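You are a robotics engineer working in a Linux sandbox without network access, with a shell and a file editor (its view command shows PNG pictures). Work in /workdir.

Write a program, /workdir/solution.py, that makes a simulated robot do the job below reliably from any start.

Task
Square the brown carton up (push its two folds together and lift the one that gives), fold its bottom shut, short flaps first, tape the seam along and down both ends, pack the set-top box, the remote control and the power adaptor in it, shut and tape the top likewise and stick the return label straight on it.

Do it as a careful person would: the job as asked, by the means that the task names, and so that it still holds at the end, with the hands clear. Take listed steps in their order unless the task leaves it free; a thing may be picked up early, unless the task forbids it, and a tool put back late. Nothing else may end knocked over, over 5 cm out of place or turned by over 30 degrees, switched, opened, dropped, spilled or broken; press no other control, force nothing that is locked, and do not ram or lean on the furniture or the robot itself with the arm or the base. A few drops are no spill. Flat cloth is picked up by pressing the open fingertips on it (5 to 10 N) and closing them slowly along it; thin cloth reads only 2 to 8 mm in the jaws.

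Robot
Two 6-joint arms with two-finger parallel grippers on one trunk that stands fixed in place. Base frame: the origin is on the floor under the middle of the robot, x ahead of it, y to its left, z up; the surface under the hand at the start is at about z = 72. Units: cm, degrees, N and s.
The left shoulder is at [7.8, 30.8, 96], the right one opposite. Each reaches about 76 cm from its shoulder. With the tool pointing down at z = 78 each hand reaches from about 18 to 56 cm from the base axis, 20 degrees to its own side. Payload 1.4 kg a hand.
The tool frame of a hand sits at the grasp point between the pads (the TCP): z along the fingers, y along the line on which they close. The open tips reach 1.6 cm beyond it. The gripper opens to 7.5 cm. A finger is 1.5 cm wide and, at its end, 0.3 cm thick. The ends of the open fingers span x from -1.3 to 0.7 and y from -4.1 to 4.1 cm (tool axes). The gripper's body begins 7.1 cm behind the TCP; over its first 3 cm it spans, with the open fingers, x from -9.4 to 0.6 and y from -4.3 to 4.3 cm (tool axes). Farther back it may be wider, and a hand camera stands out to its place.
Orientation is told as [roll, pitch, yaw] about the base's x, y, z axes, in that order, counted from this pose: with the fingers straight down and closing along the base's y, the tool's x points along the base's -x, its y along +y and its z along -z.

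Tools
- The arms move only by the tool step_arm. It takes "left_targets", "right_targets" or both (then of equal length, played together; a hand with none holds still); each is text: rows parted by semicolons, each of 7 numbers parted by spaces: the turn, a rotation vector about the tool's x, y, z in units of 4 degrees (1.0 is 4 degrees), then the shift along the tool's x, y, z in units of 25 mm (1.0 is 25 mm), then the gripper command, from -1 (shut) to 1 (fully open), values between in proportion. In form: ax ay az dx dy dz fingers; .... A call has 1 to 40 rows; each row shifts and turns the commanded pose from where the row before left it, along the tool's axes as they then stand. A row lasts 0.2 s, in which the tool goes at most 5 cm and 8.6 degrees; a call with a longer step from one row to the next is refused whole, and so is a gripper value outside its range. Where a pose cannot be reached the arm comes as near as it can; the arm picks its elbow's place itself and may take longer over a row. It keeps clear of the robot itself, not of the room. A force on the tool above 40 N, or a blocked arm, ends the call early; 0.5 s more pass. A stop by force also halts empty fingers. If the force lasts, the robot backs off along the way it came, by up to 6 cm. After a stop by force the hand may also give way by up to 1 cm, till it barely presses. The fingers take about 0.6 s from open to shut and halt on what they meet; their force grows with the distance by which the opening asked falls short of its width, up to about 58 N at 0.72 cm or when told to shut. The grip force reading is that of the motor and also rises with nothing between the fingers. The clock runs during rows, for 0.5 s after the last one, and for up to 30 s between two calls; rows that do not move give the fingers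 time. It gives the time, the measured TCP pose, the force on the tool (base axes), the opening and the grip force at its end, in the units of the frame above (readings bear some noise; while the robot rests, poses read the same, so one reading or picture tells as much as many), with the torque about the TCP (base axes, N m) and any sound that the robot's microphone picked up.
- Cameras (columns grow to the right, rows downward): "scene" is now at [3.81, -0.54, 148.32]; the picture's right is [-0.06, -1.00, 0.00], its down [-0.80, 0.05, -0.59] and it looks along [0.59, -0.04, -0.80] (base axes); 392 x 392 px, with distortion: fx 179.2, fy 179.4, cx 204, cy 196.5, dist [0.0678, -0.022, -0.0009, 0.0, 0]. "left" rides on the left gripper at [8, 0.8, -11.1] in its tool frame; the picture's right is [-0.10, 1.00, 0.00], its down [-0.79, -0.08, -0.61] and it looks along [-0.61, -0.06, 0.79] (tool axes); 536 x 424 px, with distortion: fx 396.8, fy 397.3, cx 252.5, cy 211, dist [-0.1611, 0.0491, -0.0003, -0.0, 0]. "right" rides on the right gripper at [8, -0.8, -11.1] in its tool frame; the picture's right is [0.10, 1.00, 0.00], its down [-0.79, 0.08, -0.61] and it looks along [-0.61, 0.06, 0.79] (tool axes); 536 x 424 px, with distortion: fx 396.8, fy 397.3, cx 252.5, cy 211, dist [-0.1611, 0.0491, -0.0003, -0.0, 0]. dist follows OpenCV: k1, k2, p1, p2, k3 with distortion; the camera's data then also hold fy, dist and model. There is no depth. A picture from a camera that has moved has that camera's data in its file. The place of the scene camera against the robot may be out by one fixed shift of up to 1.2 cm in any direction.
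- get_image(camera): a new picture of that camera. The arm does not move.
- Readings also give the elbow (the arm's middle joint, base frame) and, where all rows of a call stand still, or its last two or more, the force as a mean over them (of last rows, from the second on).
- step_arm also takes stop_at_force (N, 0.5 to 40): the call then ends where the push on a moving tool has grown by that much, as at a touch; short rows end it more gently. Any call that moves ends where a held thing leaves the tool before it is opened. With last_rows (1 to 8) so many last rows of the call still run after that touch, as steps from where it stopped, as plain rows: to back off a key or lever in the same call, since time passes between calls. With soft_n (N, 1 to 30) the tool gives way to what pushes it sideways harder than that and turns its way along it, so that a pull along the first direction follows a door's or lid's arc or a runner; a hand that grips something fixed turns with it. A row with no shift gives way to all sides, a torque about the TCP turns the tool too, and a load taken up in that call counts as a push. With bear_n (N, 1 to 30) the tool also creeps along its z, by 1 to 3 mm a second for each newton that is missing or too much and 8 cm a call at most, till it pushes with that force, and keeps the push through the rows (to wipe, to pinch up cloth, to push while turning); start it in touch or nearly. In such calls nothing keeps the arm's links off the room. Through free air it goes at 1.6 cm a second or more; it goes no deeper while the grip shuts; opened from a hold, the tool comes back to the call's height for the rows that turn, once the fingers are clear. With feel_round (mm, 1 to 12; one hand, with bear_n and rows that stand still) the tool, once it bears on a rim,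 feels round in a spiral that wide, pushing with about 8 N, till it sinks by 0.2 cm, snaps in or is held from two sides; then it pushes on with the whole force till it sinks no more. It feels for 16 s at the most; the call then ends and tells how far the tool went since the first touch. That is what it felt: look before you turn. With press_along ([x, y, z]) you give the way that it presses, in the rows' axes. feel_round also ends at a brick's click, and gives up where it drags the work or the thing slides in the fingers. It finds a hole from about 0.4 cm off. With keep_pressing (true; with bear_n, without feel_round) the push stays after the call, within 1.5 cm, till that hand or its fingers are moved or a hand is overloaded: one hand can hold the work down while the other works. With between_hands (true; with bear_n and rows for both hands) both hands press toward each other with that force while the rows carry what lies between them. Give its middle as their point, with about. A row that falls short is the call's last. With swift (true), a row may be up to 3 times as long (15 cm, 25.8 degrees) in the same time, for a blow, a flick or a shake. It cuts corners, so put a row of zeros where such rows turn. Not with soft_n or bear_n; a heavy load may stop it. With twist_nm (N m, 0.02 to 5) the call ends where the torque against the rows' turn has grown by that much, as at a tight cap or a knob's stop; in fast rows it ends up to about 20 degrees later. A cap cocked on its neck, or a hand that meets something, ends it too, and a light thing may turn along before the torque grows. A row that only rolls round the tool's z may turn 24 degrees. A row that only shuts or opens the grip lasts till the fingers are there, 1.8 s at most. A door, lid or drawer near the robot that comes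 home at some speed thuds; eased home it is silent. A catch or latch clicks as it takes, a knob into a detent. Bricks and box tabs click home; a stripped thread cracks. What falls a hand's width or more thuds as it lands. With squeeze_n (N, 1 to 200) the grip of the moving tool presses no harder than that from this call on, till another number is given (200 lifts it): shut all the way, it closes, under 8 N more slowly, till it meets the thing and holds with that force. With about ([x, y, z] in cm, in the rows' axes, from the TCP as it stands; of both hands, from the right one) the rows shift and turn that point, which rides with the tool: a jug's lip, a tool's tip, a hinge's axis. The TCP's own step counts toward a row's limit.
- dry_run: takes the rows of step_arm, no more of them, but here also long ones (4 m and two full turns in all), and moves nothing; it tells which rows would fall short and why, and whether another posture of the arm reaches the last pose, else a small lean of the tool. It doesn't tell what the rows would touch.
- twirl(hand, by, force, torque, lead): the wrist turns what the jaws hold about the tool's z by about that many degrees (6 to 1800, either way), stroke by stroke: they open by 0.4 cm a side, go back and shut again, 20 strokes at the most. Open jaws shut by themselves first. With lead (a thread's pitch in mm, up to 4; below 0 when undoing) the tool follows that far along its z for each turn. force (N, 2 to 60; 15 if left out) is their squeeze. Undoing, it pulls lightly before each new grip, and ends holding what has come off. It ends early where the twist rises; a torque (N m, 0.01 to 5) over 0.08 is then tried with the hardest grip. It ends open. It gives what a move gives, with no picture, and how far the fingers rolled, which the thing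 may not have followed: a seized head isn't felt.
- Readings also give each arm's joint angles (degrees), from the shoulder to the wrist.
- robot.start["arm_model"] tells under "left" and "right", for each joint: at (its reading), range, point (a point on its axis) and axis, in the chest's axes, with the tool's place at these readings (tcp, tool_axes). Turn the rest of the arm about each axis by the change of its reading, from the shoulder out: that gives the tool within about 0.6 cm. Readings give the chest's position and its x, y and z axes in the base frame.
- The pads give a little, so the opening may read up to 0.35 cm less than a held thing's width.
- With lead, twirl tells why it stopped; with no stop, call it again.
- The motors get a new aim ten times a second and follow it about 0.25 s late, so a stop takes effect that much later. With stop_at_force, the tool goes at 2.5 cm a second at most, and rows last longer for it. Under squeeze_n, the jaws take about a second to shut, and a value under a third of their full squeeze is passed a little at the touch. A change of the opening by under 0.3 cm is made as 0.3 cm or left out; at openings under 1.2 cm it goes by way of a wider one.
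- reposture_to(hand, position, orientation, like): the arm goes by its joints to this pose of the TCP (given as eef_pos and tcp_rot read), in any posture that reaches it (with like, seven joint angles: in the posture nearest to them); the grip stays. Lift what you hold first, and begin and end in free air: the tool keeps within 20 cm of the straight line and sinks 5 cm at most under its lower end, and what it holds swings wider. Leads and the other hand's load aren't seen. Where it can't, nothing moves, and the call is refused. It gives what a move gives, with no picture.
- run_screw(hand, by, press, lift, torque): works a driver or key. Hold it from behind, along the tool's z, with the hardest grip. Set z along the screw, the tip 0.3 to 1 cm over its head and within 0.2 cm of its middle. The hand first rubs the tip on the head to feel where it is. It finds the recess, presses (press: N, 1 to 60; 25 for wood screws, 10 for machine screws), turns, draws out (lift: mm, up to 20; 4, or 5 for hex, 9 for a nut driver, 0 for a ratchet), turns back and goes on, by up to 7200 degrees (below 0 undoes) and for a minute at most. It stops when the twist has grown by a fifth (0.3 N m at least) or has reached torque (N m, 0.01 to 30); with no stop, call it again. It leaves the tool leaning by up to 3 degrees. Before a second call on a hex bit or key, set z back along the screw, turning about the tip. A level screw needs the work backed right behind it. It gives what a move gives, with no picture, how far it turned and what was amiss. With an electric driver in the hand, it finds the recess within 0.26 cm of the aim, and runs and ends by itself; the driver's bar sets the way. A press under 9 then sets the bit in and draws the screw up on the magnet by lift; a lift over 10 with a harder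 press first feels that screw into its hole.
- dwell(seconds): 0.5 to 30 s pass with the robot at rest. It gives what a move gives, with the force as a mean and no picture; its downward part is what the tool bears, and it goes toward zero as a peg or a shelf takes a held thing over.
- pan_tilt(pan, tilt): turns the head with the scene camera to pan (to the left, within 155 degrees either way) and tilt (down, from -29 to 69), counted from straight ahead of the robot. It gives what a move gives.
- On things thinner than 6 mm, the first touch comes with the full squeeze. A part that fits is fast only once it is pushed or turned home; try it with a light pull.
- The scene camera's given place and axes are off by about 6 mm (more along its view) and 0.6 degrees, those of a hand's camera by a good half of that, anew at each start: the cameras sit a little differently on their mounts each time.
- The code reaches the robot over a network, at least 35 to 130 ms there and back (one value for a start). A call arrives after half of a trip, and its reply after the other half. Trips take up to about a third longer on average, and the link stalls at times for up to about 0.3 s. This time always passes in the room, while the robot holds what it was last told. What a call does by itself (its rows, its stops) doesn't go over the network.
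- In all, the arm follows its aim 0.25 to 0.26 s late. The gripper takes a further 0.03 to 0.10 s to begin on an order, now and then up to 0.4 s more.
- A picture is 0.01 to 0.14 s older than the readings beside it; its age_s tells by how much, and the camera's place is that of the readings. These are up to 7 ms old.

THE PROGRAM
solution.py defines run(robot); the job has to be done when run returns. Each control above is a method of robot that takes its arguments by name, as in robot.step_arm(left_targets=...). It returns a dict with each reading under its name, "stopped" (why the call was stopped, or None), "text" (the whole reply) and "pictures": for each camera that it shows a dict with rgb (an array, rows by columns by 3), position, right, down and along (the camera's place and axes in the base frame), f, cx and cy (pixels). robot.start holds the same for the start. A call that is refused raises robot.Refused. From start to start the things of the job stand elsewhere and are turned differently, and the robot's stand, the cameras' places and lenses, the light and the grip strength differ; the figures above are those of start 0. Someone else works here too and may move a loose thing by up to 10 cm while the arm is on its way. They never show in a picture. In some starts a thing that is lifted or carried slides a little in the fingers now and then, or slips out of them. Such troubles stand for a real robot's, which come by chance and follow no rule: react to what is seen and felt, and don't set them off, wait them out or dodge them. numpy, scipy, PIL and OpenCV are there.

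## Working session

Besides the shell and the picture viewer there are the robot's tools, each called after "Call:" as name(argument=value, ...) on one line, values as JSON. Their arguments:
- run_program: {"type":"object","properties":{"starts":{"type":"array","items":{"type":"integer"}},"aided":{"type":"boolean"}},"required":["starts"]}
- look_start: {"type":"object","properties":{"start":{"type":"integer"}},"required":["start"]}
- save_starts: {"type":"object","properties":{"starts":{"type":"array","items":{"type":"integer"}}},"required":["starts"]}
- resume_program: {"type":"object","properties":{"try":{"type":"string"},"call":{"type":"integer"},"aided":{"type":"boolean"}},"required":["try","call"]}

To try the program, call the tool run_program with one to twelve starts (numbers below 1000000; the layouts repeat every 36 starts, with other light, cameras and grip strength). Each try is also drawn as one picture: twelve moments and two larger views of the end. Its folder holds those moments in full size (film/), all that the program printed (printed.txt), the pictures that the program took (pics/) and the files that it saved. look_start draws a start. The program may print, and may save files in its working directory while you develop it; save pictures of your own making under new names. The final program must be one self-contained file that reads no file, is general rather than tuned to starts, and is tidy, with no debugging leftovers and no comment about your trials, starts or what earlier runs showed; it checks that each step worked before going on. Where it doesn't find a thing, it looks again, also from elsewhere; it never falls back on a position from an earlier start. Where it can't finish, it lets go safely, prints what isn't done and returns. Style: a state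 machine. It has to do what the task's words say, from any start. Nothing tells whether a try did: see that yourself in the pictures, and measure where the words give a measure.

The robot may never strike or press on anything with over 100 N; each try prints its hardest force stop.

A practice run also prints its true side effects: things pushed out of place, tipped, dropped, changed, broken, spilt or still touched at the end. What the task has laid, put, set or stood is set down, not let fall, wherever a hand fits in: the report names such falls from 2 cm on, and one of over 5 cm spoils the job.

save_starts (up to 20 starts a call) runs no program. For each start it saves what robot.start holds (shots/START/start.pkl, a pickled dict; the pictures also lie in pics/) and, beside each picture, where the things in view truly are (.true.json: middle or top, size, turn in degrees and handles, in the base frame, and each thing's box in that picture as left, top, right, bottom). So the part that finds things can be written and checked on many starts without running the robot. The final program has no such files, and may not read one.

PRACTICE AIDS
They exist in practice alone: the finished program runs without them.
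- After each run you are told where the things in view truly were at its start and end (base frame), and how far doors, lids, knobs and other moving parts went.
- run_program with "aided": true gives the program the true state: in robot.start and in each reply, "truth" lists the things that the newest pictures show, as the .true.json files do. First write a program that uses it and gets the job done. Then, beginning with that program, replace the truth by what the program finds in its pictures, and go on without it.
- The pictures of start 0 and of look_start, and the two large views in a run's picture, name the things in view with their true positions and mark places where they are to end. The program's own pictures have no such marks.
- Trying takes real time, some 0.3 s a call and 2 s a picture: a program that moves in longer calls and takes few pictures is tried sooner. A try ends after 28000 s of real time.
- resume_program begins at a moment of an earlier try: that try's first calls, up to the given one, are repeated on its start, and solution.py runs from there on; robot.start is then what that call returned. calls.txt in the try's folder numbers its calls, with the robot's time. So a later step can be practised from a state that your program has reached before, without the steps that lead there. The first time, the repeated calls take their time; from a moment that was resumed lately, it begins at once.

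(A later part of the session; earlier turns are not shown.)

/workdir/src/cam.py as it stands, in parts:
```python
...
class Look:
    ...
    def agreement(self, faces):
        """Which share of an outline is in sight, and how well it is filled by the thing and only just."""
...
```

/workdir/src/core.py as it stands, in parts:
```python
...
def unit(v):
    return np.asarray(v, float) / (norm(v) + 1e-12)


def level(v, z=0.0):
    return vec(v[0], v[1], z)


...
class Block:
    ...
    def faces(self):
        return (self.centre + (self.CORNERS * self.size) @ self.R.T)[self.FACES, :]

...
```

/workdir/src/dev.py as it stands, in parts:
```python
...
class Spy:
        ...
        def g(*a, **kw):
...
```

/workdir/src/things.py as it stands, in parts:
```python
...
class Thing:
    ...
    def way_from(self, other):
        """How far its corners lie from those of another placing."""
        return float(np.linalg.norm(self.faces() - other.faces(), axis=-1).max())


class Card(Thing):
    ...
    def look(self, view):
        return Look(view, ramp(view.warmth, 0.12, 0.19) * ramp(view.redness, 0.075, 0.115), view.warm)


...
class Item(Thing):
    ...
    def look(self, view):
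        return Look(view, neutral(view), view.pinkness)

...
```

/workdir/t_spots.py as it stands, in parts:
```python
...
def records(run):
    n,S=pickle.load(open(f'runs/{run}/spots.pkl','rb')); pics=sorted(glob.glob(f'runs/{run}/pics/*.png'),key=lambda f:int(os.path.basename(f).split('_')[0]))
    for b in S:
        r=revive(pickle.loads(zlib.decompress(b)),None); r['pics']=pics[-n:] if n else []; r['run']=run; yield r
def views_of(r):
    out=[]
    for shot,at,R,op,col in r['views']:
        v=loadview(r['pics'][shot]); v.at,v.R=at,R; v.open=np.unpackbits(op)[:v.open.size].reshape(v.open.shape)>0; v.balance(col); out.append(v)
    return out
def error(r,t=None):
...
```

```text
truly, at the end (base frame, cm): return label middle [43.4, -16.4, 82.0], turned -129.0 degrees; brown carton back wall middle [40.5, -19.5, 77.0], turned to 92.5 degrees (shut 90.0, open 0.0); brown carton back top flap middle [42.9, -16.5, 81.8], turned to 90.1 degrees (shut 90.0, open 0.0); blue tape gun middle [59.0, -42.5, 74.9], turned 7.0 degrees
truly, parts that move: brown carton front bottom flap turns from 90 (shut) to 0 (open) degrees: 0 at the start, -0.4 to 90.5 on the way, 90 at the end; brown carton back bottom flap turns from 90 (shut) to 0 (open) degrees: 0 at the start, 0 to 90.4 on the way, 90 at the end; brown carton left bottom flap turns from 90 (shut) to 0 (open) degrees: 0 at the start, 0 to 156.5 on the way, 89.7 at the end; brown carton back wall turns from 90 (shut) to 0 (open) degrees: 178 at the start, 45 to 178 on the way, 92.5 at the end; brown carton left wall turns from 90 (shut) to 0 (open) degrees: 2 at the start, 2 to 135 on the way, 87.5 at the end; brown carton front top flap turns from 90 (shut) to 0 (open) degrees: 0 at the start, -5.3 to 90.5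 on the way, 90.3 at the end; brown carton back top flap turns from 90 (shut) to 0 (open) degrees: 0 at the start, -0.3 to 90.4 on the way, 90.1 at the end; brown carton left top flap turns from 90 (shut) to 0 (open) degrees: 0 at the start, 0 to 160.1 on the way, 97.3 at the end
gauge 1.2 -1.0
40 stow_gun; 67 make_room: flat e[-0.6 -1.8 3.0] w2
78 make_room: flat e[0.0 -0.0 -0.4] w2
80 square: T0 @51,-14,86 e[0.2 0.1 -0.1 -0.2] w93/93 f-,0,-,0
109 tumble: T0 @47,-11,85 e[0.1 -0.0 -4.6 -3.3] w87/95 f-,0,0,-
125 tumble: T1 @48,-11,87 e[0.6 0.3 0.0 -1.0] w87/87 f-,0,0,-
127 fetch_gun; lag-2.2..-0.1>152 153 fold_short: T1 @47,-11,87 e[0.7 0.3 0.0 0.5] w87/90 f-,98,-0,-
lag-2.1..-0.1>90 a long flap does not go down
178 fold_long: ?
lag-1.9..-0.5>90 216 fold_long: ?
#333 snap; 240 tape: T1 @47,-17,135 e[-0.4 1.3 0.0 -1.2] w87/90 f95,91,90,90
336 check_tape: T1 @47,-18,139 e[-0.1 -0.0 0.0 2.4] w87/90 f95,91,90,90
346 tumble: T1 @51,-11,95 e[0.4 -0.3 4.7 -1.9] w87/90 f-,-,-,-
379 tumble: T2 @47,-15,85 e[0.8 -0.3 2.8 -0.4] w87/90 f-,-0,-,1
395 tumble: T3 @46,-15,87 e[0.2 0.2 0.2 1.7] w87/90 f-,-0,-,1
397 pack: T3 @46,-15,87 e[1.4 0.1 0.2 0.7] w87/90 f-0,-0,-0,-0 set[-0.2 -3.3 2.1 1]
pack: the remote control has been moved
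454 pack: T3 @45,-14,88 e[0.3 0.2 0.2 2.0] w87/90 f-,-0,-,-0 
pack: the remote control has been moved
493 pack: T3 @45,-14,88 e[0.3 0.2 0.2 2.1] w87/90 f-,-0,-,-0 
511 pack: T3 @45,-15,87 e[0.4 0.1 0.2 0.7] w87/90 f-0,-0,-0,-0 set[-0.1 -2.9 2.1 1] rem[0.4 3.8 1.7 1]
543 pack: T3 @45,-14,88 e[0.3 0.2 0.2 1.9] w87/90 f-0,-0,-0,-0 set[-0.1 -2.8 2.1 0] rem[0.2 3.9 1.7 0] pow[0.4 -2.9 5.0 -89]
599 pack: T3 @45,-14,88 e[0.3 0.2 0.2 1.9] w87/90 f-,-0,-,-0 set[-0.1 -2.8 2.1 0] rem[0.2 3.9 1.7 0] pow[0.4 -2.9 5.0 -89]
lag-1.5..-0.1>152 600 fold_short: T3 @45,-14,87 e[0.0 0.2 0.2 1.1] w87/90 f-,93,-,0
lag-1.5..-0.1>90 627 fold_long: T3 @47,-15,143 e[-0.4 0.2 0.2 0.7] w88/90 f-,93,-,53
#757 snap, rip, snap, rip, snap; 679 tape: T3 @47,-15,141 e[-0.1 0.5 0.2 -0.7] w88/90 f97,93,90,90
760 check_tape: T3 @47,-15,142 e[-0.3 0.3 0.2 0.7] w88/90 f-,-,-,90
770 peel; 786 stick; 814 press: L[-0.6 -3.5 5.0] y-0 t0
834 return_gun; The carton is packed, taped and labelled.

start 2: the program ran to its end; ended at 475 s after 294 calls; force stops 0; side effects: none; picture: runs/156_start2/film.png
truly, at the start (base frame, cm): set-top box middle [27.1, 12.0, 73.4], turned 79.0 degrees; brown carton inside top [35.9, -13.5, 79.8], turned -89.0 degrees; remote control middle [44.3, 14.0, 73.0], turned -1.0 degrees; power adaptor middle [38.8, 6.1, 73.5], turned -13.0 degrees; return label middle [58.0, 9.2, 79.5], turned -99.0 degrees; brown carton front bottom flap middle [31.4, -13.6, 72.2], turned to 0.0 degrees (shut 90.0, open 0.0); brown carton left bottom flap middle [31.8, -10.1, 72.8], turned to 0.0 degrees (shut 90.0, open 0.0); brown carton back bottom flap middle [31.7, -28.6, 73.1], turned to 0.0 degrees (shut 90.0, open 0.0); brown carton left wall middle [40.0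, -9.9, 72.8], turned to 2.0 degrees (shut 90.0, open 0.0); brown carton back wall middle [40.3, -28.4, 73.1], turned to 178.0 degrees (shut 90.0, open 0.0); brown carton left top flap middle [48.3, -9.8, 72.8], turned to 0.0 degrees (shut 90.0, open 0.0); brown carton front top flap middle [48.7, -13.3, 72.2], turned to 0.0 degrees (shut 90.0, open 0.0); brown carton back top flap middle [48.9, -28.3, 73.1], turned to 0.0 degrees (shut 90.0, open 0.0); blue tape gun middle [44.7, -49.7, 74.9], turned 7.0 degrees
truly, at the end (base frame, cm): brown carton middle [43.7, -20.1, 84.4], turned -30.0 degrees; remote control middle [44.3, 14.0, 73.0], turned -1.0 degrees; return label middle [58.0, 9.2, 79.5], turned -99.0 degrees; brown carton front bottom flap middle [44.0, -19.6, 93.0], turned to 8.6 degrees (shut 90.0, open 0.0); brown carton back bottom flap middle [50.7, -9.2, 92.2], turned to 39.1 degrees (shut 90.0, open 0.0); brown carton left bottom flap middle [41.3, -10.0, 88.5], turned to 95.3 degrees (shut 90.0, open 0.0); brown carton right bottom flap middle [54.3, -17.2, 88.7], turned to 91.2 degrees (shut 90.0, open 0.0); brown carton back wall middle [52.0, -7.2, 84.4], turned to 92.6 degrees (shut 90.0, open 0.0); brown carton front top flap middle [43.7, -20.1, 75.8], turned to -0.2 degrees (shut 90.0, open 0.0); label feeder middle [61.3, 8.6, 75.7], turned -99.0 degrees; carton leaflet middle [77.1, -31.5, 85.3], turned -92.0 degrees
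truly, parts that move: brown carton front bottom flap turns from 90 (shut) to 0 (open) degrees: 0 at the start, 0 to 23 on the way, 8.6 at the end; brown carton left bottom flap turns from 90 (shut) to 0 (open) degrees: 0 at the start, 0 to 157.5 on the way, 95.3 at the end; brown carton back bottom flap turns from 90 (shut) to 0 (open) degrees: 0 at the start, 0 to 80.3 on the way, 39.1 at the end; brown carton left wall turns from 90 (shut) to 0 (open) degrees: 2 at the start, 2 to 135 on the way, 87.4 at the end; brown carton back wall turns from 90 (shut) to 0 (open) degrees: 178 at the start, 45 to 178 on the way, 92.6 at the end; brown carton left top flap turns from 90 (shut) to 0 (open) degrees: 0 at the start, 0 to 0 on the way, -0 at the end; brown carton front top flap turns from 90 (shut) to 0 (open) degrees: 0 at the start, -1.3 to 1.3 on the way, -0.2 at the end; brown carton back top flap turns from 90 (shut) to 0 (open) degrees: 0 at the start, 0 to 4.1 on the way, 1 at the end
gauge -1.2 -1.0
40 stow_gun; 59 make_room: flat e[-1.0 -0.9 1.0] w2
71 make_room: flat e[0.1 0.1 -0.6] w2
73 square: T0 @40,-17,88 e[0.3 0.1 -0.1 -0.4] w93/94 f-,0,0,0
97 tumble: T0 @45,-15,85 e[0.5 0.0 -4.6 -3.3] w86/94 f-,0,0,0
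113 tumble: T1 @45,-15,89 e[0.6 0.3 0.0 1.0] w86/88 f-,0,0,0
115 fetch_gun; lag-1.8..0.0>152 140 fold_short: T1 @45,-15,89 e[0.7 0.4 0.0 1.5] w88/90 f-,91,1,0
fold_long: a finger has slid over the edge of its flap
164 fold_long: T1 @45,-17,135 e[-1.9 -2.4 0.0 -9.1] w87/90 f96,91,9,-
fold_long: a finger has slid over the edge of its flap
199 fold_long: ?
fold_long: a finger has slid over the edge of its flap
215 fold_long: ?
fold_long: a finger has slid over the edge of its flap
248 fold_long: T1 @45,-17,141 e[-0.7 -0.6 0.0 -1.9] w87/90 f95,91,9,-
fold_long: a finger has slid over the edge of its flap
262 fold_long: ?
fold_long: a finger has slid over the edge of its flap
gave up
278 fold_long: T1 @46,-15,150 e[-0.3 -0.7 0.0 0.5] w87/90 f95,91,9,39
Not done: shut and tape its bottom

start 26: the program ran to its end; ended at 85 s after 68 calls; force stops 0; side effects: none; picture: runs/156_start26/film.png
truly, at the start (base frame, cm): brown carton middle [52.1, -8.7, 72.2], turned -82.0 degrees; set-top box middle [64.2, 9.0, 73.4], turned 162.0 degrees; brown carton inside top [47.9, -9.3, 79.8], turned -82.0 degrees; remote control middle [57.3, 21.4, 73.0], turned 16.0 degrees; power adaptor middle [50.5, 11.3, 73.5], turned -90.0 degrees; return label middle [77.9, 13.4, 79.5], turned -103.0 degrees; brown carton front bottom flap middle [43.5, -9.9, 72.2], turned to 0.0 degrees (shut 90.0, open 0.0); brown carton left bottom flap middle [43.4, -6.3, 72.8], turned to 0.0 degrees (shut 90.0, open 0.0); brown carton back bottom flap middle [45.6, -24.7, 73.1], turned to 0.0 degrees (shut 90.0, open 0.0); brown carton left wall middle [51.6, -5.2, 72.8], turned to 2.0 degrees (shut 90.0, open 0.0); brown carton back wall middle [54.2, -23.5, 73.1],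 turned to 178.0 degrees (shut 90.0, open 0.0); brown carton left top flap middle [59.8, -4.1, 72.8], turned to 0.0 degrees (shut 90.0, open 0.0); brown carton front top flap middle [60.6, -7.5, 72.2], turned to 0.0 degrees (shut 90.0, open 0.0); brown carton back top flap middle [62.7, -22.3, 73.1], turned to 0.0 degrees (shut 90.0, open 0.0)
truly, at the end (base frame, cm): brown carton middle [52.1, -8.7, 72.2], turned -82.0 degrees; set-top box middle [64.2, 9.0, 73.4], turned 162.0 degrees; brown carton inside top [47.9, -9.3, 79.8], turned -82.0 degrees; power adaptor middle [50.5, 11.3, 73.5], turned -90.0 degrees; brown carton right bottom flap middle [46.5, -28.1, 72.4], turned to -0.0 degrees (shut 90.0, open 0.0); brown carton back bottom flap middle [45.6, -24.7, 73.1], turned to 0.0 degrees (shut 90.0, open 0.0)
truly, parts that move: brown carton front bottom flap turns from 90 (shut) to 0 (open) degrees: 0 at the start, 0 to 0 on the way, 0 at the end; brown carton left bottom flap turns from 90 (shut) to 0 (open) degrees: 0 at the start, 0 to 0 on the way, 0 at the end; brown carton back bottom flap turns from 90 (shut) to 0 (open) degrees: 0 at the start, 0 to 0 on the way, 0 at the end; brown carton left wall turns from 90 (shut) to 0 (open) degrees: 2 at the start, 2 to 2 on the way, 2 at the end; brown carton back wall turns from 90 (shut) to 0 (open) degrees: 178 at the start, 178 to 178 on the way, 178 at the end; brown carton left top flap turns from 90 (shut) to 0 (open) degrees: 0 at the start, 0 to 0 on the way, 0 at the end; brown carton front top flap turns from 90 (shut) to 0 (open) degrees: 0 at the start, 0 to 0 on the way, 0 at the end; brown carton back top flap turns from 90 (shut) to 0 (open) degrees: 0 at the start, 0 to 0 on the way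, 0 at the end
gauge 0.4 1.3
stow_gun: the tape gun is out of reach
40 stow_gun; stow_gun: the tape gun is out of reach
45 stow_gun; stow_gun: the tape gun is out of reach
50 stow_gun; stow_gun: the tape gun is out of reach
55 stow_gun; stow_gun: the tape gun is out of reach
60 stow_gun; stow_gun: the tape gun is out of reach
gave up
65 stow_gun; Not done: square the carton up

start 35: the program ran to its end; ended at 491 s after 268 calls; force stops 0; side effects: none; picture: runs/156_start35/film.png
truly, at the start (base frame, cm): brown carton middle [49.6, -25.8, 72.2], turned -99.0 degrees; set-top box middle [45.7, -6.2, 73.4], turned -19.0 degrees; brown carton inside top [45.4, -25.1, 79.8], turned -99.0 degrees; remote control middle [44.7, 5.2, 73.0], turned -158.0 degrees; power adaptor middle [59.8, -0.1, 73.5], turned 91.0 degrees; return label middle [68.4, -2.7, 79.5], turned -107.0 degrees; brown carton left bottom flap middle [42.0, -21.0, 72.8], turned to 0.0 degrees (shut 90.0, open 0.0); brown carton front bottom flap middle [41.1, -24.4, 72.2], turned to 0.0 degrees (shut 90.0, open 0.0); brown carton back bottom flap middle [38.7, -39.2, 73.1], turned to 0.0 degrees (shut 90.0, open 0.0); brown carton left wall middle [50.1, -22.3, 72.8], turned to 2.0 degrees (shut 90.0, open 0.0); brown carton back wall middle [47.2, -40.6, 73.1], turned to 178.0 degrees (shut 90.0, open 0.0); brown carton left top flap middle [58.3, -23.6, 72.8], turned to 0.0 degrees (shut 90.0, open 0.0); brown carton front top flap middle [58.1, -27.1, 72.2], turned to 0.0 degrees (shut 90.0, open 0.0); brown carton back top flap middle [55.8, -41.9, 73.1], turned to 0.0 degrees (shut 90.0, open 0.0)
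truly, at the end (base frame, cm): brown carton left wall middle [50.0, -22.2, 72.8], turned to 2.0 degrees (shut 90.0, open 0.0); brown carton back wall middle [47.7, -40.5, 73.1], turned to 178.0 degrees (shut 90.0, open 0.0); brown carton left bottom flap middle [41.8, -21.2, 72.8], turned to 0.0 degrees (shut 90.0, open 0.0); brown carton back bottom flap middle [39.1, -39.5, 73.1], turned to 0.0 degrees (shut 90.0, open 0.0); brown carton back top flap middle [56.2, -41.6, 73.1], turned to 0.0 degrees (shut 90.0, open 0.0); brown carton left top flap middle [58.1, -23.2, 72.8], turned to 0.0 degrees (shut 90.0, open 0.0); brown carton front top flap middle [58.1, -26.7, 72.2], turned to 0.1 degrees (shut 90.0, open 0.0); blue tape gun middle [55.4, -68.5, 74.9], turned 1.0 degrees; carton leaflet middle [91.6, -34.1, 85.3], turned -89.0 degrees
truly, parts that move: brown carton left bottom flap turns from 90 (shut) to 0 (open) degrees: 0 at the start, 0 to 0 on the way, 0 at the end; brown carton front bottom flap turns from 90 (shut) to 0 (open) degrees: 0 at the start, 0 to 0.1 on the way, 0.1 at the end; brown carton back bottom flap turns from 90 (shut) to 0 (open) degrees: 0 at the start, 0 to 0 on the way, 0 at the end; brown carton left wall turns from 90 (shut) to 0 (open) degrees: 2 at the start, 2 to 2 on the way, 2 at the end; brown carton back wall turns from 90 (shut) to 0 (open) degrees: 178 at the start, 178 to 178 on the way, 178 at the end; brown carton left top flap turns from 90 (shut) to 0 (open) degrees: 0 at the start, 0 to 0 on the way, 0 at the end; brown carton front top flap turns from 90 (shut) to 0 (open) degrees: 0 at the start, 0 to 0.1 on the way, 0.1 at the end; brown carton back top flap turns from 90 (shut) to 0 (open) degrees: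 0 at the start, 0 to 0 on the way, 0 at the end
gauge -1.6 -1.2
40 stow_gun; 68 make_room: flat e[0.0 0.0 -0.8] w2
94 make_room: flat? w2
105 make_room: flat? w2
117 make_room: flat? w2
129 make_room: flat? w2
140 make_room: flat? w2
152 make_room: flat? w2
164 make_room: flat? w2
176 make_room: flat? w2
187 make_room: flat? w2
199 make_room: flat? w2
211 make_room: flat? w2
223 make_room: flat? w2
233 make_room: flat? w2
245 make_room: flat? w2
255 make_room: flat? w2
Not done: square the carton up

start 4: the program ran to its end; ended at 1254 s after 744 calls; force stops 0; side effects: none; picture: runs/156_start4/film.png
truly, at the start (base frame, cm): brown carton middle [49.0, -8.7, 72.2], turned -90.0 degrees; set-top box middle [35.7, 9.8, 73.4], turned -129.0 degrees; brown carton inside top [44.8, -8.7, 79.8], turned -90.0 degrees; remote control middle [52.6, 22.4, 73.0], turned 11.0 degrees; power adaptor middle [46.5, 7.4, 73.5], turned -59.0 degrees; return label middle [63.8, 12.8, 79.5], turned -90.0 degrees; brown carton front bottom flap middle [40.4, -8.7, 72.2], turned to 0.0 degrees (shut 90.0, open 0.0); brown carton left bottom flap middle [40.8, -5.2, 72.8], turned to 0.0 degrees (shut 90.0, open 0.0); brown carton back bottom flap middle [40.4, -23.7, 73.1], turned to 0.0 degrees (shut 90.0, open 0.0); brown carton left wall middle [49.0, -5.2, 72.8], turned to 2.0 degrees (shut 90.0, open 0.0); brown carton back wall middle [49.0, -23.7, 73.1], turned to 178.0 degrees (shut 90.0, open 0.0); brown carton front top flap middle [57.6, -8.7, 72.2], turned to 0.0 degrees (shut 90.0, open 0.0); brown carton left top flap middle [57.2, -5.2, 72.8], turned to 0.0 degrees (shut 90.0, open 0.0); brown carton back top flap middle [57.6,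 -23.7, 73.1], turned to 0.0 degrees (shut 90.0, open 0.0); blue tape gun middle [53.4, -46.8, 74.9], turned 10.0 degrees; label feeder middle [67.1, 12.8, 75.7], turned -90.0 degrees
truly, at the end (base frame, cm): return label middle [43.2, -21.0, 82.0], turned -135.0 degrees; brown carton back wall middle [40.8, -24.3, 77.0], turned to 92.5 degrees (shut 90.0, open 0.0); brown carton back top flap middle [43.6, -21.7, 81.8], turned to 89.9 degrees (shut 90.0, open 0.0); blue tape gun middle [53.7, -46.7, 74.9], turned 10.0 degrees; brown carton right wall middle [53.8, -27.1, 77.0], turned to 87.5 degrees (shut 90.0, open 0.0); brown carton left top flap middle [41.4, -13.3, 80.9], turned to 98.0 degrees (shut 90.0, open 0.0); brown carton front top flap middle [48.9, -16.0, 81.8], turned to 90.4 degrees (shut 90.0, open 0.0)
truly, parts that move: brown carton front bottom flap turns from 90 (shut) to 0 (open) degrees: 0 at the start, 0 to 90.5 on the way, 90 at the end; brown carton left bottom flap turns from 90 (shut) to 0 (open) degrees: 0 at the start, 0 to 156.7 on the way, 89.7 at the end; brown carton back bottom flap turns from 90 (shut) to 0 (open) degrees: 0 at the start, 0 to 90.4 on the way, 90.1 at the end; brown carton left wall turns from 90 (shut) to 0 (open) degrees: 2 at the start, 2 to 135 on the way, 87.5 at the end; brown carton back wall turns from 90 (shut) to 0 (open) degrees: 178 at the start, 45 to 178 on the way, 92.5 at the end; brown carton front top flap turns from 90 (shut) to 0 (open) degrees: 0 at the start, -1.7 to 90.5 on the way, 90.4 at the end; brown carton left top flap turns from 90 (shut) to 0 (open) degrees: 0 at the start, 0 to 161.1 on the way, 98 at the end; brown carton back top flap turns from 90 (shut) to 0 (open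) degrees: 0 at the start, -1.4 to 90.4 on the way, 89.9 at the end
gauge -0.9 -0.5
40 stow_gun; 62 make_room: flat e[-1.4 -1.1 1.0] w2
74 make_room: flat e[0.1 0.1 -0.3] w2
76 square: T0 @45,-12,89 e[0.2 -0.0 -0.1 0.3] w93/93 f-,-0,-,0
97 tumble: T0 @43,-17,85 e[-0.0 0.2 -4.6 -4.4] w85/93 f-,-0,0,0
113 tumble: T1 @43,-17,92 e[0.4 -0.0 0.0 2.6] w85/82 f-,-0,0,0
115 fetch_gun; lag-1.9..0.1>152 138 fold_short: T1 @43,-17,90 e[0.5 0.4 0.0 2.8] w88/90 f-,90,0,0
lag-1.7..-0.1>90 163 fold_long: T1 @44,-18,140 e[-0.3 0.3 0.0 1.9] w88/90 f95,90,53,53
#276 snap; 199 tape: T1 @45,-18,136 e[0.5 1.4 0.0 -3.0] w88/90 f95,90,90,90
279 check_tape: T1 @44,-19,142 e[0.0 -0.1 0.0 2.7] w88/90 f95,90,90,90
288 tumble: T1 @45,-15,95 e[-0.1 -0.1 4.7 -2.5] w88/90 f-,-,-,-
319 tumble: T2 @45,-15,85 e[0.1 -0.1 2.8 -0.4] w88/90 f-,-0,-,1
335 tumble: T3 @45,-15,88 e[0.2 0.2 0.2 2.7] w88/90 f-,-0,-,1
pack: the set-top box has been moved
337 pack: T3 @45,-15,88 e[0.1 0.1 0.2 2.9] w88/90 f-,-0,-,1 
366 pack: T3 @45,-15,88 e[1.1 0.1 0.2 2.5] w88/90 f-0,-0,-1,0 set[-0.1 -2.9 2.1 1]
420 pack: T3 @44,-15,87 e[-0.3 0.2 0.2 -0.5] w88/90 f-0,-0,-1,0 set[0.0 -2.6 2.1 1] rem[0.0 3.9 1.7 -0]
467 pack: T3 @45,-15,90 e[0.3 0.2 0.2 2.1] w88/90 f-0,-0,-1,0 set[0.2 -3.1 2.1 -2] rem[-0.1 3.4 1.7 -3] pow[0.5 -1.4 5.0 89]
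500 pack: T3 @45,-15,90 e[0.2 0.2 0.2 2.1] w88/90 f-,-0,-,0 set[0.2 -3.1 2.1 -2] rem[-0.1 3.4 1.7 -3] pow[0.5 -1.4 5.0 89]
lag-2.0..-0.1>152 501 fold_short: T3 @45,-15,91 e[-0.1 0.1 0.2 3.2] w88/90 f-,91,-,0
lag-1.3..-0.2>90 524 fold_long: T3 @45,-19,132 e[-0.1 0.1 0.2 1.4] w88/90 f98,91,53,53
#652 snap; 562 tape: T3 @45,-19,134 e[0.0 0.2 0.2 2.3] w88/90 f98,92,90,90
655 check_tape: T3 @46,-19,134 e[0.2 -0.1 0.2 2.0] w88/90 f98,92,90,90
664 peel; 678 stick; press: the controller broke the call off; the robot may have moved
#700 left  joint 4 at its end (1 is at the shoulder);; letting go: an arm was stopped on its way
696 press: L[0.5 -3.8 5.0] y3 t0
700 press: L[0.5 -3.8 5.0] y3 t0
719 return_gun; The carton is packed, taped and labelled.

start 6: the program ran to its end; ended at 270 s after 153 calls; force stops 0; side effects: none; picture: runs/156_start6/film.png
truly, at the start (base frame, cm): brown carton middle [44.0, -8.7, 72.2], turned -90.0 degrees; set-top box middle [44.8, 8.5, 73.4], turned 93.0 degrees; brown carton inside top [39.8, -8.7, 79.8], turned -90.0 degrees; remote control middle [44.5, 18.3, 73.0], turned 3.0 degrees; power adaptor middle [61.4, -0.2, 73.5], turned -126.0 degrees; return label middle [58.8, 12.8, 79.5], turned -90.0 degrees; brown carton front bottom flap middle [35.4, -8.7, 72.2], turned to 0.0 degrees (shut 90.0, open 0.0); brown carton back bottom flap middle [35.4, -23.7, 73.1], turned to 0.0 degrees (shut 90.0, open 0.0); brown carton left bottom flap middle [35.8, -5.2, 72.8], turned to 0.0 degrees (shut 90.0, open 0.0); brown carton back wall middle [44.0, -23.7, 73.1], turned to 178.0 degrees (shut 90.0, open 0.0); brown carton left wall middle [44.0, -5.2, 72.8], turned to 2.0 degrees (shut 90.0, open 0.0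); brown carton left top flap middle [52.2, -5.2, 72.8], turned to 0.0 degrees (shut 90.0, open 0.0); brown carton front top flap middle [52.6, -8.7, 72.2], turned to 0.0 degrees (shut 90.0, open 0.0); brown carton back top flap middle [52.6, -23.7, 73.1], turned to 0.0 degrees (shut 90.0, open 0.0); label feeder middle [62.1, 12.8, 75.7], turned -90.0 degrees
truly, at the end (base frame, cm): brown carton middle [44.0, -18.4, 72.2], turned -91.0 degrees; set-top box middle [44.8, 8.5, 73.4], turned 93.0 degrees; power adaptor middle [61.4, -0.2, 73.5], turned -126.0 degrees; return label middle [58.8, 12.8, 79.5], turned -90.0 degrees; brown carton left wall middle [44.0, -14.9, 72.8], turned to 2.0 degrees (shut 90.0, open 0.0); brown carton right wall middle [43.7, -37.0, 72.4], turned to 2.0 degrees (shut 90.0, open 0.0); brown carton left bottom flap middle [35.8, -14.8, 72.8], turned to 0.0 degrees (shut 90.0, open 0.0); brown carton left top flap middle [52.3, -15.1, 72.8], turned to 0.0 degrees (shut 90.0, open 0.0); brown carton right top flap middle [51.9, -37.1, 72.4], turned to -0.0 degrees (shut 90.0, open 0.0); brown carton back wall middle [43.7, -33.4, 73.1], turned to 178.0 degrees (shut 90.0, open 0.0); brown carton front bottom flap middle [35.3, -18.3, 72.2], turned to 0.1 degrees (shut 90.0, open 0.0); brown carton back bottom flap middle [35.1, -33.3, 73.1], turned to 0.0 degrees (shut 90.0, open 0.0); brown carton back top flap middle [52.3, -33.6, 73.1], turned to 0.0 degrees (shut 90.0, open 0.0); brown carton front top flap middle [52.6, -18.6, 72.2], turned to 0.0 degrees (shut 90.0, open 0.0); blue tape gun middle [62.6, -52.9, 74.9], turned 16.0 degrees; label feeder middle [62.1, 12.8, 75.7], turned -90.0 degrees
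truly, parts that move: brown carton front bottom flap turns from 90 (shut) to 0 (open) degrees: 0 at the start, 0 to 0.1 on the way, 0.1 at the end; brown carton back bottom flap turns from 90 (shut) to 0 (open) degrees: 0 at the start, 0 to 0 on the way, 0 at the end; brown carton left bottom flap turns from 90 (shut) to 0 (open) degrees: 0 at the start, 0 to 0 on the way, 0 at the end; brown carton back wall turns from 90 (shut) to 0 (open) degrees: 178 at the start, 178 to 178 on the way, 178 at the end; brown carton left wall turns from 90 (shut) to 0 (open) degrees: 2 at the start, 2 to 2 on the way, 2 at the end; brown carton left top flap turns from 90 (shut) to 0 (open) degrees: 0 at the start, 0 to 0 on the way, 0 at the end; brown carton front top flap turns from 90 (shut) to 0 (open) degrees: 0 at the start, 0 to 0 on the way, 0 at the end; brown carton back top flap turns from 90 (shut) to 0 (open) degrees: 0 at the start, 0 to 0 on the way, 0 at the end
gauge 0.1 -0.7
40 stow_gun; 66 make_room: flat e[-1.0 -1.8 1.0] w2
78 make_room: flat e[-0.9 -1.3 1.0] w2
90 make_room: flat e[0.0 0.0 -0.5] w2
square: a thing near the hands has been moved
92 square: flat e[-0.0 0.0 -0.4] w2
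square: a thing near the hands has been moved
103 square: flat e[-0.1 0.0 -0.4] w2
square: a thing near the hands has been moved
114 square: flat e[-0.1 -0.0 -0.4] w2
square: a thing near the hands has been moved
125 square: flat e[-0.0 0.1 -0.2] w2
square: a thing near the hands has been moved
134 square: flat e[-0.0 0.1 -0.4] w2
square: a thing near the hands has been moved
gave up
144 square: flat e[-0.1 -0.0 -0.5] w2
Not done: square the carton up

start 11: the program ran to its end; ended at 1400 s after 826 calls; force stops 0; side effects: none; picture: runs/156_start11/film.png
truly, at the start (base frame, cm): set-top box middle [31.8, 15.1, 73.4], turned -170.0 degrees; brown carton inside top [46.0, -5.1, 79.8], turned -125.0 degrees; remote control middle [43.1, 25.5, 73.0], turned 6.0 degrees; power adaptor middle [47.0, 14.0, 73.5], turned 48.0 degrees; return label middle [60.5, 16.4, 79.5], turned -82.0 degrees; brown carton back bottom flap middle [33.7, -14.7, 73.1], turned to 0.0 degrees (shut 90.0, open 0.0); brown carton right bottom flap middle [32.0, -17.8, 72.4], turned to -0.0 degrees (shut 90.0, open 0.0); brown carton back wall middle [40.7, -19.7, 73.1], turned to 178.0 degrees (shut 90.0, open 0.0); brown carton front bottom flap middle [42.4, -2.5, 72.2], turned to 0.0 degrees (shut 90.0, open 0.0); brown carton left bottom flap middle [44.7, 0.1, 72.8], turned to 0.0 degrees (shut 90.0, open 0.0); brown carton back top flap middle [47.8, -24.8, 73.1], turned to 0.0 degrees (shut 90.0, open 0.0); brown carton left wall middle [51.5, -4.7, 72.8], turned to 2.0 degrees (shut 90.0, open 0.0); brown carton front top flap middle [56.5, -12.5, 72.2], turned to 0.0 degrees (shut 90.0, open 0.0); brown carton left top flap middle [58.2, -9.5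, 72.8], turned to 0.0 degrees (shut 90.0, open 0.0); blue tape gun middle [49.9, -39.3, 74.9], turned 4.0 degrees; label feeder middle [63.8, 16.9, 75.7], turned -82.0 degrees
truly, at the end (base frame, cm): return label middle [41.9, -22.6, 82.0], turned -137.0 degrees; brown carton back wall middle [39.1, -25.4, 77.0], turned to 92.5 degrees (shut 90.0, open 0.0); brown carton back top flap middle [41.9, -22.7, 81.8], turned to 90.1 degrees (shut 90.0, open 0.0); blue tape gun middle [50.2, -39.2, 74.9], turned 4.0 degrees; brown carton right wall middle [52.2, -27.9, 77.0], turned to 87.5 degrees (shut 90.0, open 0.0); brown carton left top flap middle [39.4, -14.4, 81.1], turned to 94.5 degrees (shut 90.0, open 0.0); brown carton front top flap middle [47.0, -16.9, 81.8], turned to 90.3 degrees (shut 90.0, open 0.0)
truly, parts that move: brown carton back bottom flap turns from 90 (shut) to 0 (open) degrees: 0 at the start, 0 to 90.5 on the way, 90 at the end; brown carton right bottom flap turns from 90 (shut) to 0 (open) degrees: -0 at the start, -0 to 148.2 on the way, 89.7 at the end; brown carton back wall turns from 90 (shut) to 0 (open) degrees: 178 at the start, 45 to 178 on the way, 92.5 at the end; brown carton front bottom flap turns from 90 (shut) to 0 (open) degrees: 0 at the start, -0.7 to 90.5 on the way, 90 at the end; brown carton left bottom flap turns from 90 (shut) to 0 (open) degrees: 0 at the start, 0 to 153.8 on the way, 89.7 at the end; brown carton back top flap turns from 90 (shut) to 0 (open) degrees: 0 at the start, 0 to 90.4 on the way, 90.1 at the end; brown carton left wall turns from 90 (shut) to 0 (open) degrees: 2 at the start, 2 to 135 on the way, 87.5 at the end; brown carton front top flap turns from 90 (shut) to 0 (open) degrees: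 0 at the start, -0.3 to 90.4 on the way, 90.3 at the end
gauge 0.6 0.4
40 stow_gun; 62 make_room: flat e[-0.5 -2.4 9.0] w2
74 make_room: flat e[0.1 -0.0 0.1] w2
76 square: ?
101 tumble: T0 @45,-15,85 e[0.5 0.1 -4.6 3.0] w92/92 f-,0,0,-
116 tumble: T1 @45,-15,85 e[0.6 -0.0 0.0 3.3] w92/90 f-,0,0,-
118 fetch_gun; lag-2.1..-0.1>152 144 fold_short: T1 @45,-15,84 e[0.9 0.4 0.0 3.0] w91/90 f-,90,-0,0
lag-1.4..-0.2>90 170 fold_long: T1 @45,-18,137 e[-0.3 0.3 0.0 2.8] w88/90 f93,90,53,53
#286 snap; 208 tape: T1 @45,-17,135 e[0.6 0.6 0.0 0.5] w87/90 f93,90,90,90
289 check_tape: T1 @45,-18,139 e[0.2 -0.2 0.0 4.1] w87/90 f93,90,90,90
299 tumble: T1 @45,-15,95 e[0.3 0.2 4.7 1.6] w87/90 f-,-,-,-
331 tumble: T2 @45,-15,85 e[0.6 -0.1 2.8 3.6] w87/90 f-,-0,-,1
347 tumble: T3 @45,-15,86 e[0.3 0.1 0.2 4.4] w87/90 f-,-0,-,1
349 pack: T3 @45,-15,85 e[1.8 -0.1 0.2 2.8] w87/90 f-0,-0,-0,0 set[-0.0 -3.6 2.1 -1]
pack: the remote control has been moved
402 pack: T3 @44,-15,85 e[0.4 -0.0 0.2 3.3] w87/90 f-,-0,-,0 set[0.0 -2.3 2.1 -1]
436 pack: T3 @44,-15,85 e[0.5 -0.1 0.2 2.6] w87/90 f-0,-0,-0,0 set[-0.0 -3.1 2.1 -2] rem[0.2 3.6 1.7 -1]
463 pack: T3 @44,-15,86 e[0.4 0.0 0.2 4.0] w87/90 f-0,-0,-0,1 set[-0.1 -3.0 2.1 -3] rem[-0.0 3.7 1.7 -2] pow[0.6 -2.0 5.0 89]
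516 pack: T3 @44,-15,86 e[0.5 0.0 0.2 4.0] w87/90 f-,-0,-,1 set[-0.1 -3.0 2.1 -3] rem[-0.0 3.7 1.7 -2] pow[0.6 -2.0 5.0 89]
lag-1.7..-0.1>152 517 fold_short: T3 @43,-15,87 e[0.0 0.1 0.2 4.7] w87/90 f-,92,-,0
lag-1.4..-0.4>90 544 fold_long: T3 @45,-19,138 e[-0.3 0.2 0.2 3.0] w88/90 f95,92,53,53
#623 snap, rip; STOP 651 row 1 (left hand): the arm was blocked (hand on something outside)
#652 snap; tape: an arm was stopped
593 tape: T3 @45,-19,136 e[0.5 0.4 0.2 0.9] w88/90 f95,92,90,90
#694 snap, rip; #738 snap; 662 tape: T3 @45,-19,136 e[0.4 0.4 0.2 2.0] w88/90 f95,-,90,90
741 check_tape: T3 @45,-19,136 e[0.2 0.1 0.2 2.6] w88/90 f95,-,90,90
749 peel; 767 stick; 787 press: L[-0.2 -3.8 5.0] y-1 t0
804 return_gun; The carton is packed, taped and labelled.

start 12: the program ran to its end; ended at 1096 s after 647 calls; force stops 0; side effects: none; picture: runs/156_start12/film.png
truly, at the start (base frame, cm): brown carton middle [51.2, -15.3, 72.2], turned -94.0 degrees; set-top box middle [43.9, 4.3, 73.4], turned -4.0 degrees; brown carton inside top [47.0, -15.0, 79.8], turned -94.0 degrees; remote control middle [59.4, 18.3, 73.0], turned -175.0 degrees; power adaptor middle [55.0, 10.1, 73.5], turned 98.0 degrees; return label middle [75.0, 5.4, 79.5], turned -79.0 degrees; brown carton left bottom flap middle [43.2, -11.2, 72.8], turned to 0.0 degrees (shut 90.0, open 0.0); brown carton front bottom flap middle [42.6, -14.7, 72.2], turned to 0.0 degrees (shut 90.0, open 0.0); brown carton back bottom flap middle [41.7, -29.7, 73.1], turned to 0.0 degrees (shut 90.0, open 0.0); brown carton left wall middle [51.5, -11.8, 72.8], turned to 2.0 degrees (shut 90.0, open 0.0); brown carton back wall middle [50.3, -30.2, 73.1], turned to 178.0 degrees (shut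 90.0, open 0.0); brown carton left top flap middle [59.7, -12.3, 72.8], turned to 0.0 degrees (shut 90.0, open 0.0); brown carton front top flap middle [59.9, -15.8, 72.2], turned to 0.0 degrees (shut 90.0, open 0.0); brown carton back top flap middle [58.9, -30.8, 73.1], turned to 0.0 degrees (shut 90.0, open 0.0)
truly, at the end (base frame, cm): brown carton middle [50.8, -12.6, 77.0], turned -47.0 degrees; set-top box middle [45.3, -21.7, 74.0], turned -47.0 degrees; brown carton inside top [45.2, -17.8, 72.8], turned -47.0 degrees; remote control middle [48.8, -15.8, 73.7], turned 135.0 degrees; power adaptor middle [45.0, -17.3, 76.8], turned 47.0 degrees; blue tape gun middle [52.0, -59.1, 74.9], turned 28.0 degrees; brown carton right top flap middle [50.3, -23.4, 81.7], turned to 86.2 degrees (shut 90.0, open 0.0); brown carton left top flap middle [40.3, -12.5, 80.9], turned to 97.0 degrees (shut 90.0, open 0.0); brown carton right bottom flap middle [50.3, -23.4, 72.5], turned to 89.7 degrees (shut 90.0, open 0.0); brown carton front top flap middle [48.5, -14.7, 84.1], turned to 53.4 degrees (shut 90.0, open 0.0)
truly, parts that move: brown carton left bottom flap turns from 90 (shut) to 0 (open) degrees: 0 at the start, 0 to 158.2 on the way, 89.7 at the end; brown carton front bottom flap turns from 90 (shut) to 0 (open) degrees: 0 at the start, 0 to 90.5 on the way, 90 at the end; brown carton back bottom flap turns from 90 (shut) to 0 (open) degrees: 0 at the start, 0 to 90.4 on the way, 90.1 at the end; brown carton left wall turns from 90 (shut) to 0 (open) degrees: 2 at the start, 2 to 135 on the way, 88.5 at the end; brown carton back wall turns from 90 (shut) to 0 (open) degrees: 178 at the start, 45 to 178 on the way, 91.5 at the end; brown carton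 left top flap turns from 90 (shut) to 0 (open) degrees: 0 at the start, 0 to 160.2 on the way, 97 at the end; brown carton front top flap turns from 90 (shut) to 0 (open) degrees: 0 at the start, 0 to 90.6 on the way, 53.4 at the end; brown carton back top flap turns from 90 (shut) to 0 (open) degrees: 0 at the start, -0.9 to 21.9 on the way, 7.9 at the end
gauge 0.1 -0.9
40 stow_gun; 63 make_room: flat e[-1.0 -1.4 2.0] w2
75 make_room: flat e[-0.1 -0.0 -0.6] w2
77 square: T0 @52,-18,87 e[0.0 -0.1 -0.1 0.3] w93/94 f-,0,-,0
103 tumble: T0 @45,-13,95 e[0.6 0.3 -4.6 -3.6] w85/95 f-,0,0,-
119 tumble: T1 @44,-13,99 e[0.0 0.3 0.0 0.4] w85/85 f-,0,0,-
121 fetch_gun; lag-2.4..-0.1>152 150 fold_short: T1 @45,-13,99 e[0.6 0.6 0.0 2.0] w87/90 f-,96,1,-
lag-1.5..-0.1>90 173 fold_long: T1 @44,-17,139 e[-0.4 0.3 0.0 1.4] w87/90 f96,91,53,53
#304 snap; 210 tape: T1 @45,-17,134 e[0.1 1.5 0.0 -3.4] w87/90 f96,91,90,90
307 check_tape: T1 @45,-18,140 e[-0.0 -0.1 0.0 2.3] w87/90 f96,91,90,90
315 tumble: T1 @49,-15,95 e[0.7 -0.1 4.7 -0.8] w87/90 f-,90,-,-
344 tumble: T2 @45,-15,85 e[1.1 -0.3 2.8 1.3] w87/90 f-,-0,-,1
360 tumble: T3 @44,-15,86 e[0.3 0.0 0.2 2.2] w87/90 f-,-0,-,1
362 pack: T3 @44,-15,84 e[1.5 -0.3 0.2 -0.3] w87/90 f0,-0,0,0 set[-2.8 -3.4 2.1 0]
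415 pack: T3 @43,-14,85 e[0.3 0.1 0.2 0.5] w87/90 f0,-0,0,0 set[-2.9 -2.9 2.1 -1] rem[-0.8 3.8 1.7 0]
pack: the power adaptor has been moved
467 pack: T3 @43,-14,86 e[0.1 0.1 0.2 2.0] w87/90 f-,-0,-,0 set[-2.8 -2.8 2.1 -2] rem[-1.0 4.0 1.7 -1]
484 pack: T3 @43,-14,88 e[0.3 0.1 0.2 3.5] w87/90 f0,-0,0,0 set[-2.8 -3.1 2.1 -4] rem[-1.1 3.8 1.7 -3] pow[0.4 -0.3 4.8 -90]
538 pack: T3 @43,-14,88 e[0.3 0.2 0.2 3.5] w87/90 f-,-0,-,0 set[-2.8 -3.1 2.1 -4] rem[-1.1 3.8 1.7 -3] pow[0.4 -0.3 4.8 -90]
lag-2.4..0.2>152 539 fold_short: T3 @43,-14,88 e[-0.2 0.2 0.2 3.4] w87/90 f-,85,-,1
lag-3.8..0.0>90 a long flap does not go down
563 fold_long: T3 @48,-17,133 e[-0.2 0.1 0.2 0.8] w88/90 f-,86,-,8
STOP 644 row 6 (left hand): the arm was blocked (hand on something outside)
CRASH ValueError('min() iterable argument is empty') [('step', 'following, self.mishaps = state(), 0'), ('fold_long', 'self.fold(LONG_FLAPS, LONG_FOLD, 0.4 * self.mishap'), ('fold', "s.say('lag%.1f..%.1f>%d' % (min(seen), max(seen), ")]
600 fold_long: T3 @45,-19,133 e[-0.5 0.2 0.2 -0.5] w88/90 f97,86,53,8
Not done: shut and tape its top
```

```bash
cd /workdir && cat > t_a.py <<'EOF'
from t_spots import *
for s in sys.argv[1:]:
  print('==',s)
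  for r in records('156_start'+s):
    t=r['found']; e=error(r)
    if r['state']=='survey' and not isinstance(t,Gun): continue
    if e is not None and (abs(e[:2]).max()>1.3 or abs(e[2])>9) and not isinstance(t,Carton) or (e is None and not isinstance(t,Card) and t.way_from(r['guesses'][0])>2):
        vs=views_of(r); g=r['guesses'][0]; e0=error(r,g)
        print(r['n'], r['state'][:4], t.name[:6], 'q%.2f'%r['quality'], 'e',e if e is None else e.round(1), 'guess', e0 if e0 is None else e0.round(1), 'd%.1f'%t.way_from(g), [(*np.round(t.look(v).agreement(t.faces()),2).tolist(), round(g.look(v).agreement(g.faces())[1],2), int(math.degrees(math.asin(unit(v.at-level(t.at,t.height))[2])))) for v in vs])
EOF
timeout 500 python t_a.py 16 7 6 12 4 11 26 25 2>&1 | cut -c1-190 | tr -d ',' | sed 's/  */ /g'
```

```text
== 16
93 make power q0.90 e [ 1.3 -0.1 -1.6] guess [ 0.9 -0. 0.1] d0.6 [(0.47 0.84 0.85 53) (1.0 0.92 0.8 44)]
109 make power q0.67 e [ 0.1 -1.9 -13.5] guess [-0.4 -0. -1. ] d9.1 [(0.98 0.67 0.55 47)]
490 pack power q0.59 e [-0.2 -2.3 -4.7] guess [ 0.1 -1.9 -13.5] d1.0 [(0.95 0.59 0.66 47)]
500 pack power q0.59 e [0.8 2.3 9. ] guess [-0.2 -0.1 -1.5] d3.2 [(0.97 0.59 0.57 47)]
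513 pack power q0.58 e [-0.3 -2.4 -4.3] guess [-0.2 -0. -0. ] d9.4 [(0.94 0.58 0.59 47)]
524 pack power q0.57 e [-0.3 -2.4 -4.5] guess [-0.3 -0.1 -0.7] d9.6 [(0.96 0.57 0.56 47)]
== 7
40 surv tape g q0.71 e [ 0.8 -1.5 -0.7] guess [ 0. 0.4 -0.5] d2.0 [(1.0 0.71 0.39 46)]
552 pack power q0.49 e [ 0.2 1.2 38.3] guess [-0.9 0.1 -0. ] d3.5 [(0.38 0.66 0.45 49)]
558 pack power q0.12 e [-0.9 1.2 33.8] guess [-0.9 0.1 -0. ] d2.9 [(0.16 0.39 0.57 49)]
== 6
100 squa power q0.65 e [ 1.6 -3.5 -77.8] guess [0.9 0.1 0.5] d8.1 [(0.75 0.65 0.44 51)]
111 squa power q0.67 e [ 2.7 -3.6 -89.7] guess [0.9 0.1 0.1] d8.1 [(0.78 0.67 0.44 51)]
122 squa power q0.65 e [ 2.2 -3.6 -89.1] guess [0.9 0.1 0.5] d8.0 [(0.79 0.65 0.43 50)]
131 squa power q0.68 e [ 2.2 -3.4 -88.4] guess [0.9 0.1 0.2] d7.8 [(0.84 0.68 0.45 50)]
141 squa power q0.69 e [ 1.7 -3.7 -81. ] guess [0.9 0.1 0.5] d8.2 [(0.81 0.69 0.43 50)]
152 squa power q0.69 e [ 2.1 -3.8 -83. ] guess [0.9 0.1 0.2] d8.3 [(0.79 0.69 0.41 51)]
== 12
3 surv tape g q0.68 e None guess None d38.0 [(1.0 0.68 0.0 43)]
40 surv tape g q0.70 e None guess None d3.1 [(1.0 0.7 0.2 42)]
400 pack set-to q0.83 e [ 2.3 -0.5 0.2] guess [ 0.3 -0.4 -0.5] d2.0 [(0.01 0.0 0.0 63) (0.69 0.84 0.87 53)]
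475 pack power q0.64 e [ -1. 0.4 -29. ] guess [-0.7 0.1 -0.6] d2.4 [(0.36 0.67 0.5 54) (1.0 0.63 0.72 34)]
481 pack power q0.69 e [ 0.4 2. 34.2] guess [ -0.9 0.3 -28. ] d5.0 [(0.44 0.78 0.77 54)]
500 pack power q0.11 e [-0.4 1. 20.4] guess [-0. -0.4 -1.3] d2.8 [(0.1 0.54 0.08 53)]
523 pack power q0.85 e [-2.6 -0.5 0. ] guess [-1.1 -0.5 0.5] d1.5 [(0.0 0.0 0.0 61) (1.0 0.85 0.88 52)]
== 4
== 11
411 pack remote q0.74 e [-1.3 0.3 3.4] guess [-0.8 0.1 0.6] d0.8 [(0.82 0.7 0.75 57) (1.0 0.78 0.71 66)]
414 pack remote q0.73 e [-1.4 0.4 6.4] guess [-1.3 0.3 3.4] d0.4 [(0.74 0.75 0.76 57) (1.0 0.71 0.71 60)]
== 26
3 surv tape g q0.62 e None guess None d40.4 [(1.0 0.62 0.0 43)]
40 surv tape g q0.64 e None guess None d3.1 [(1.0 0.64 0.41 43)]
== 25
3 surv tape g q0.67 e None guess None d35.0 [(1.0 0.67 0.0 43)]
74 make power q0.80 e [ 1.1 0.1 36.2] guess [ 8.2 -2. 5.6] d9.7 [(0.26 0.7 0.0 46) (1.0 0.82 0.01 26)]
428 pack remote q0.94 e [-1.7 0.3 1.7] guess [-0.3 0.2 0.9] d1.4 [(0.0 0.0 0.0 56) (0.87 0.94 0.86 40)]
432 pack remote q0.00 e [-1.7 0.3 1.7] guess [-1.7 0.3 1.7] d0.0 [(0.0 0.0 0.0 56)]
479 pack power q0.76 e [ 1. -0.2 13.1] guess [ 1.1 0.1 36.2] d2.2 [(0.98 0.76 0.62 46)]
637 pack power q0.79 e [ 1.9 -0.4 0.1] guess [ 0.7 -0.1 -2.1] d1.3 [(0.62 0.69 0.73 48) (1.0 0.84 0.77 57)]
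643 pack power q0.73 e [ 2.3 -0.4 -0.5] guess [ 1.9 -0.4 0.1] d0.4 [(0.43 0.53 0.58 48) (1.0 0.83 0.81 49)]
```

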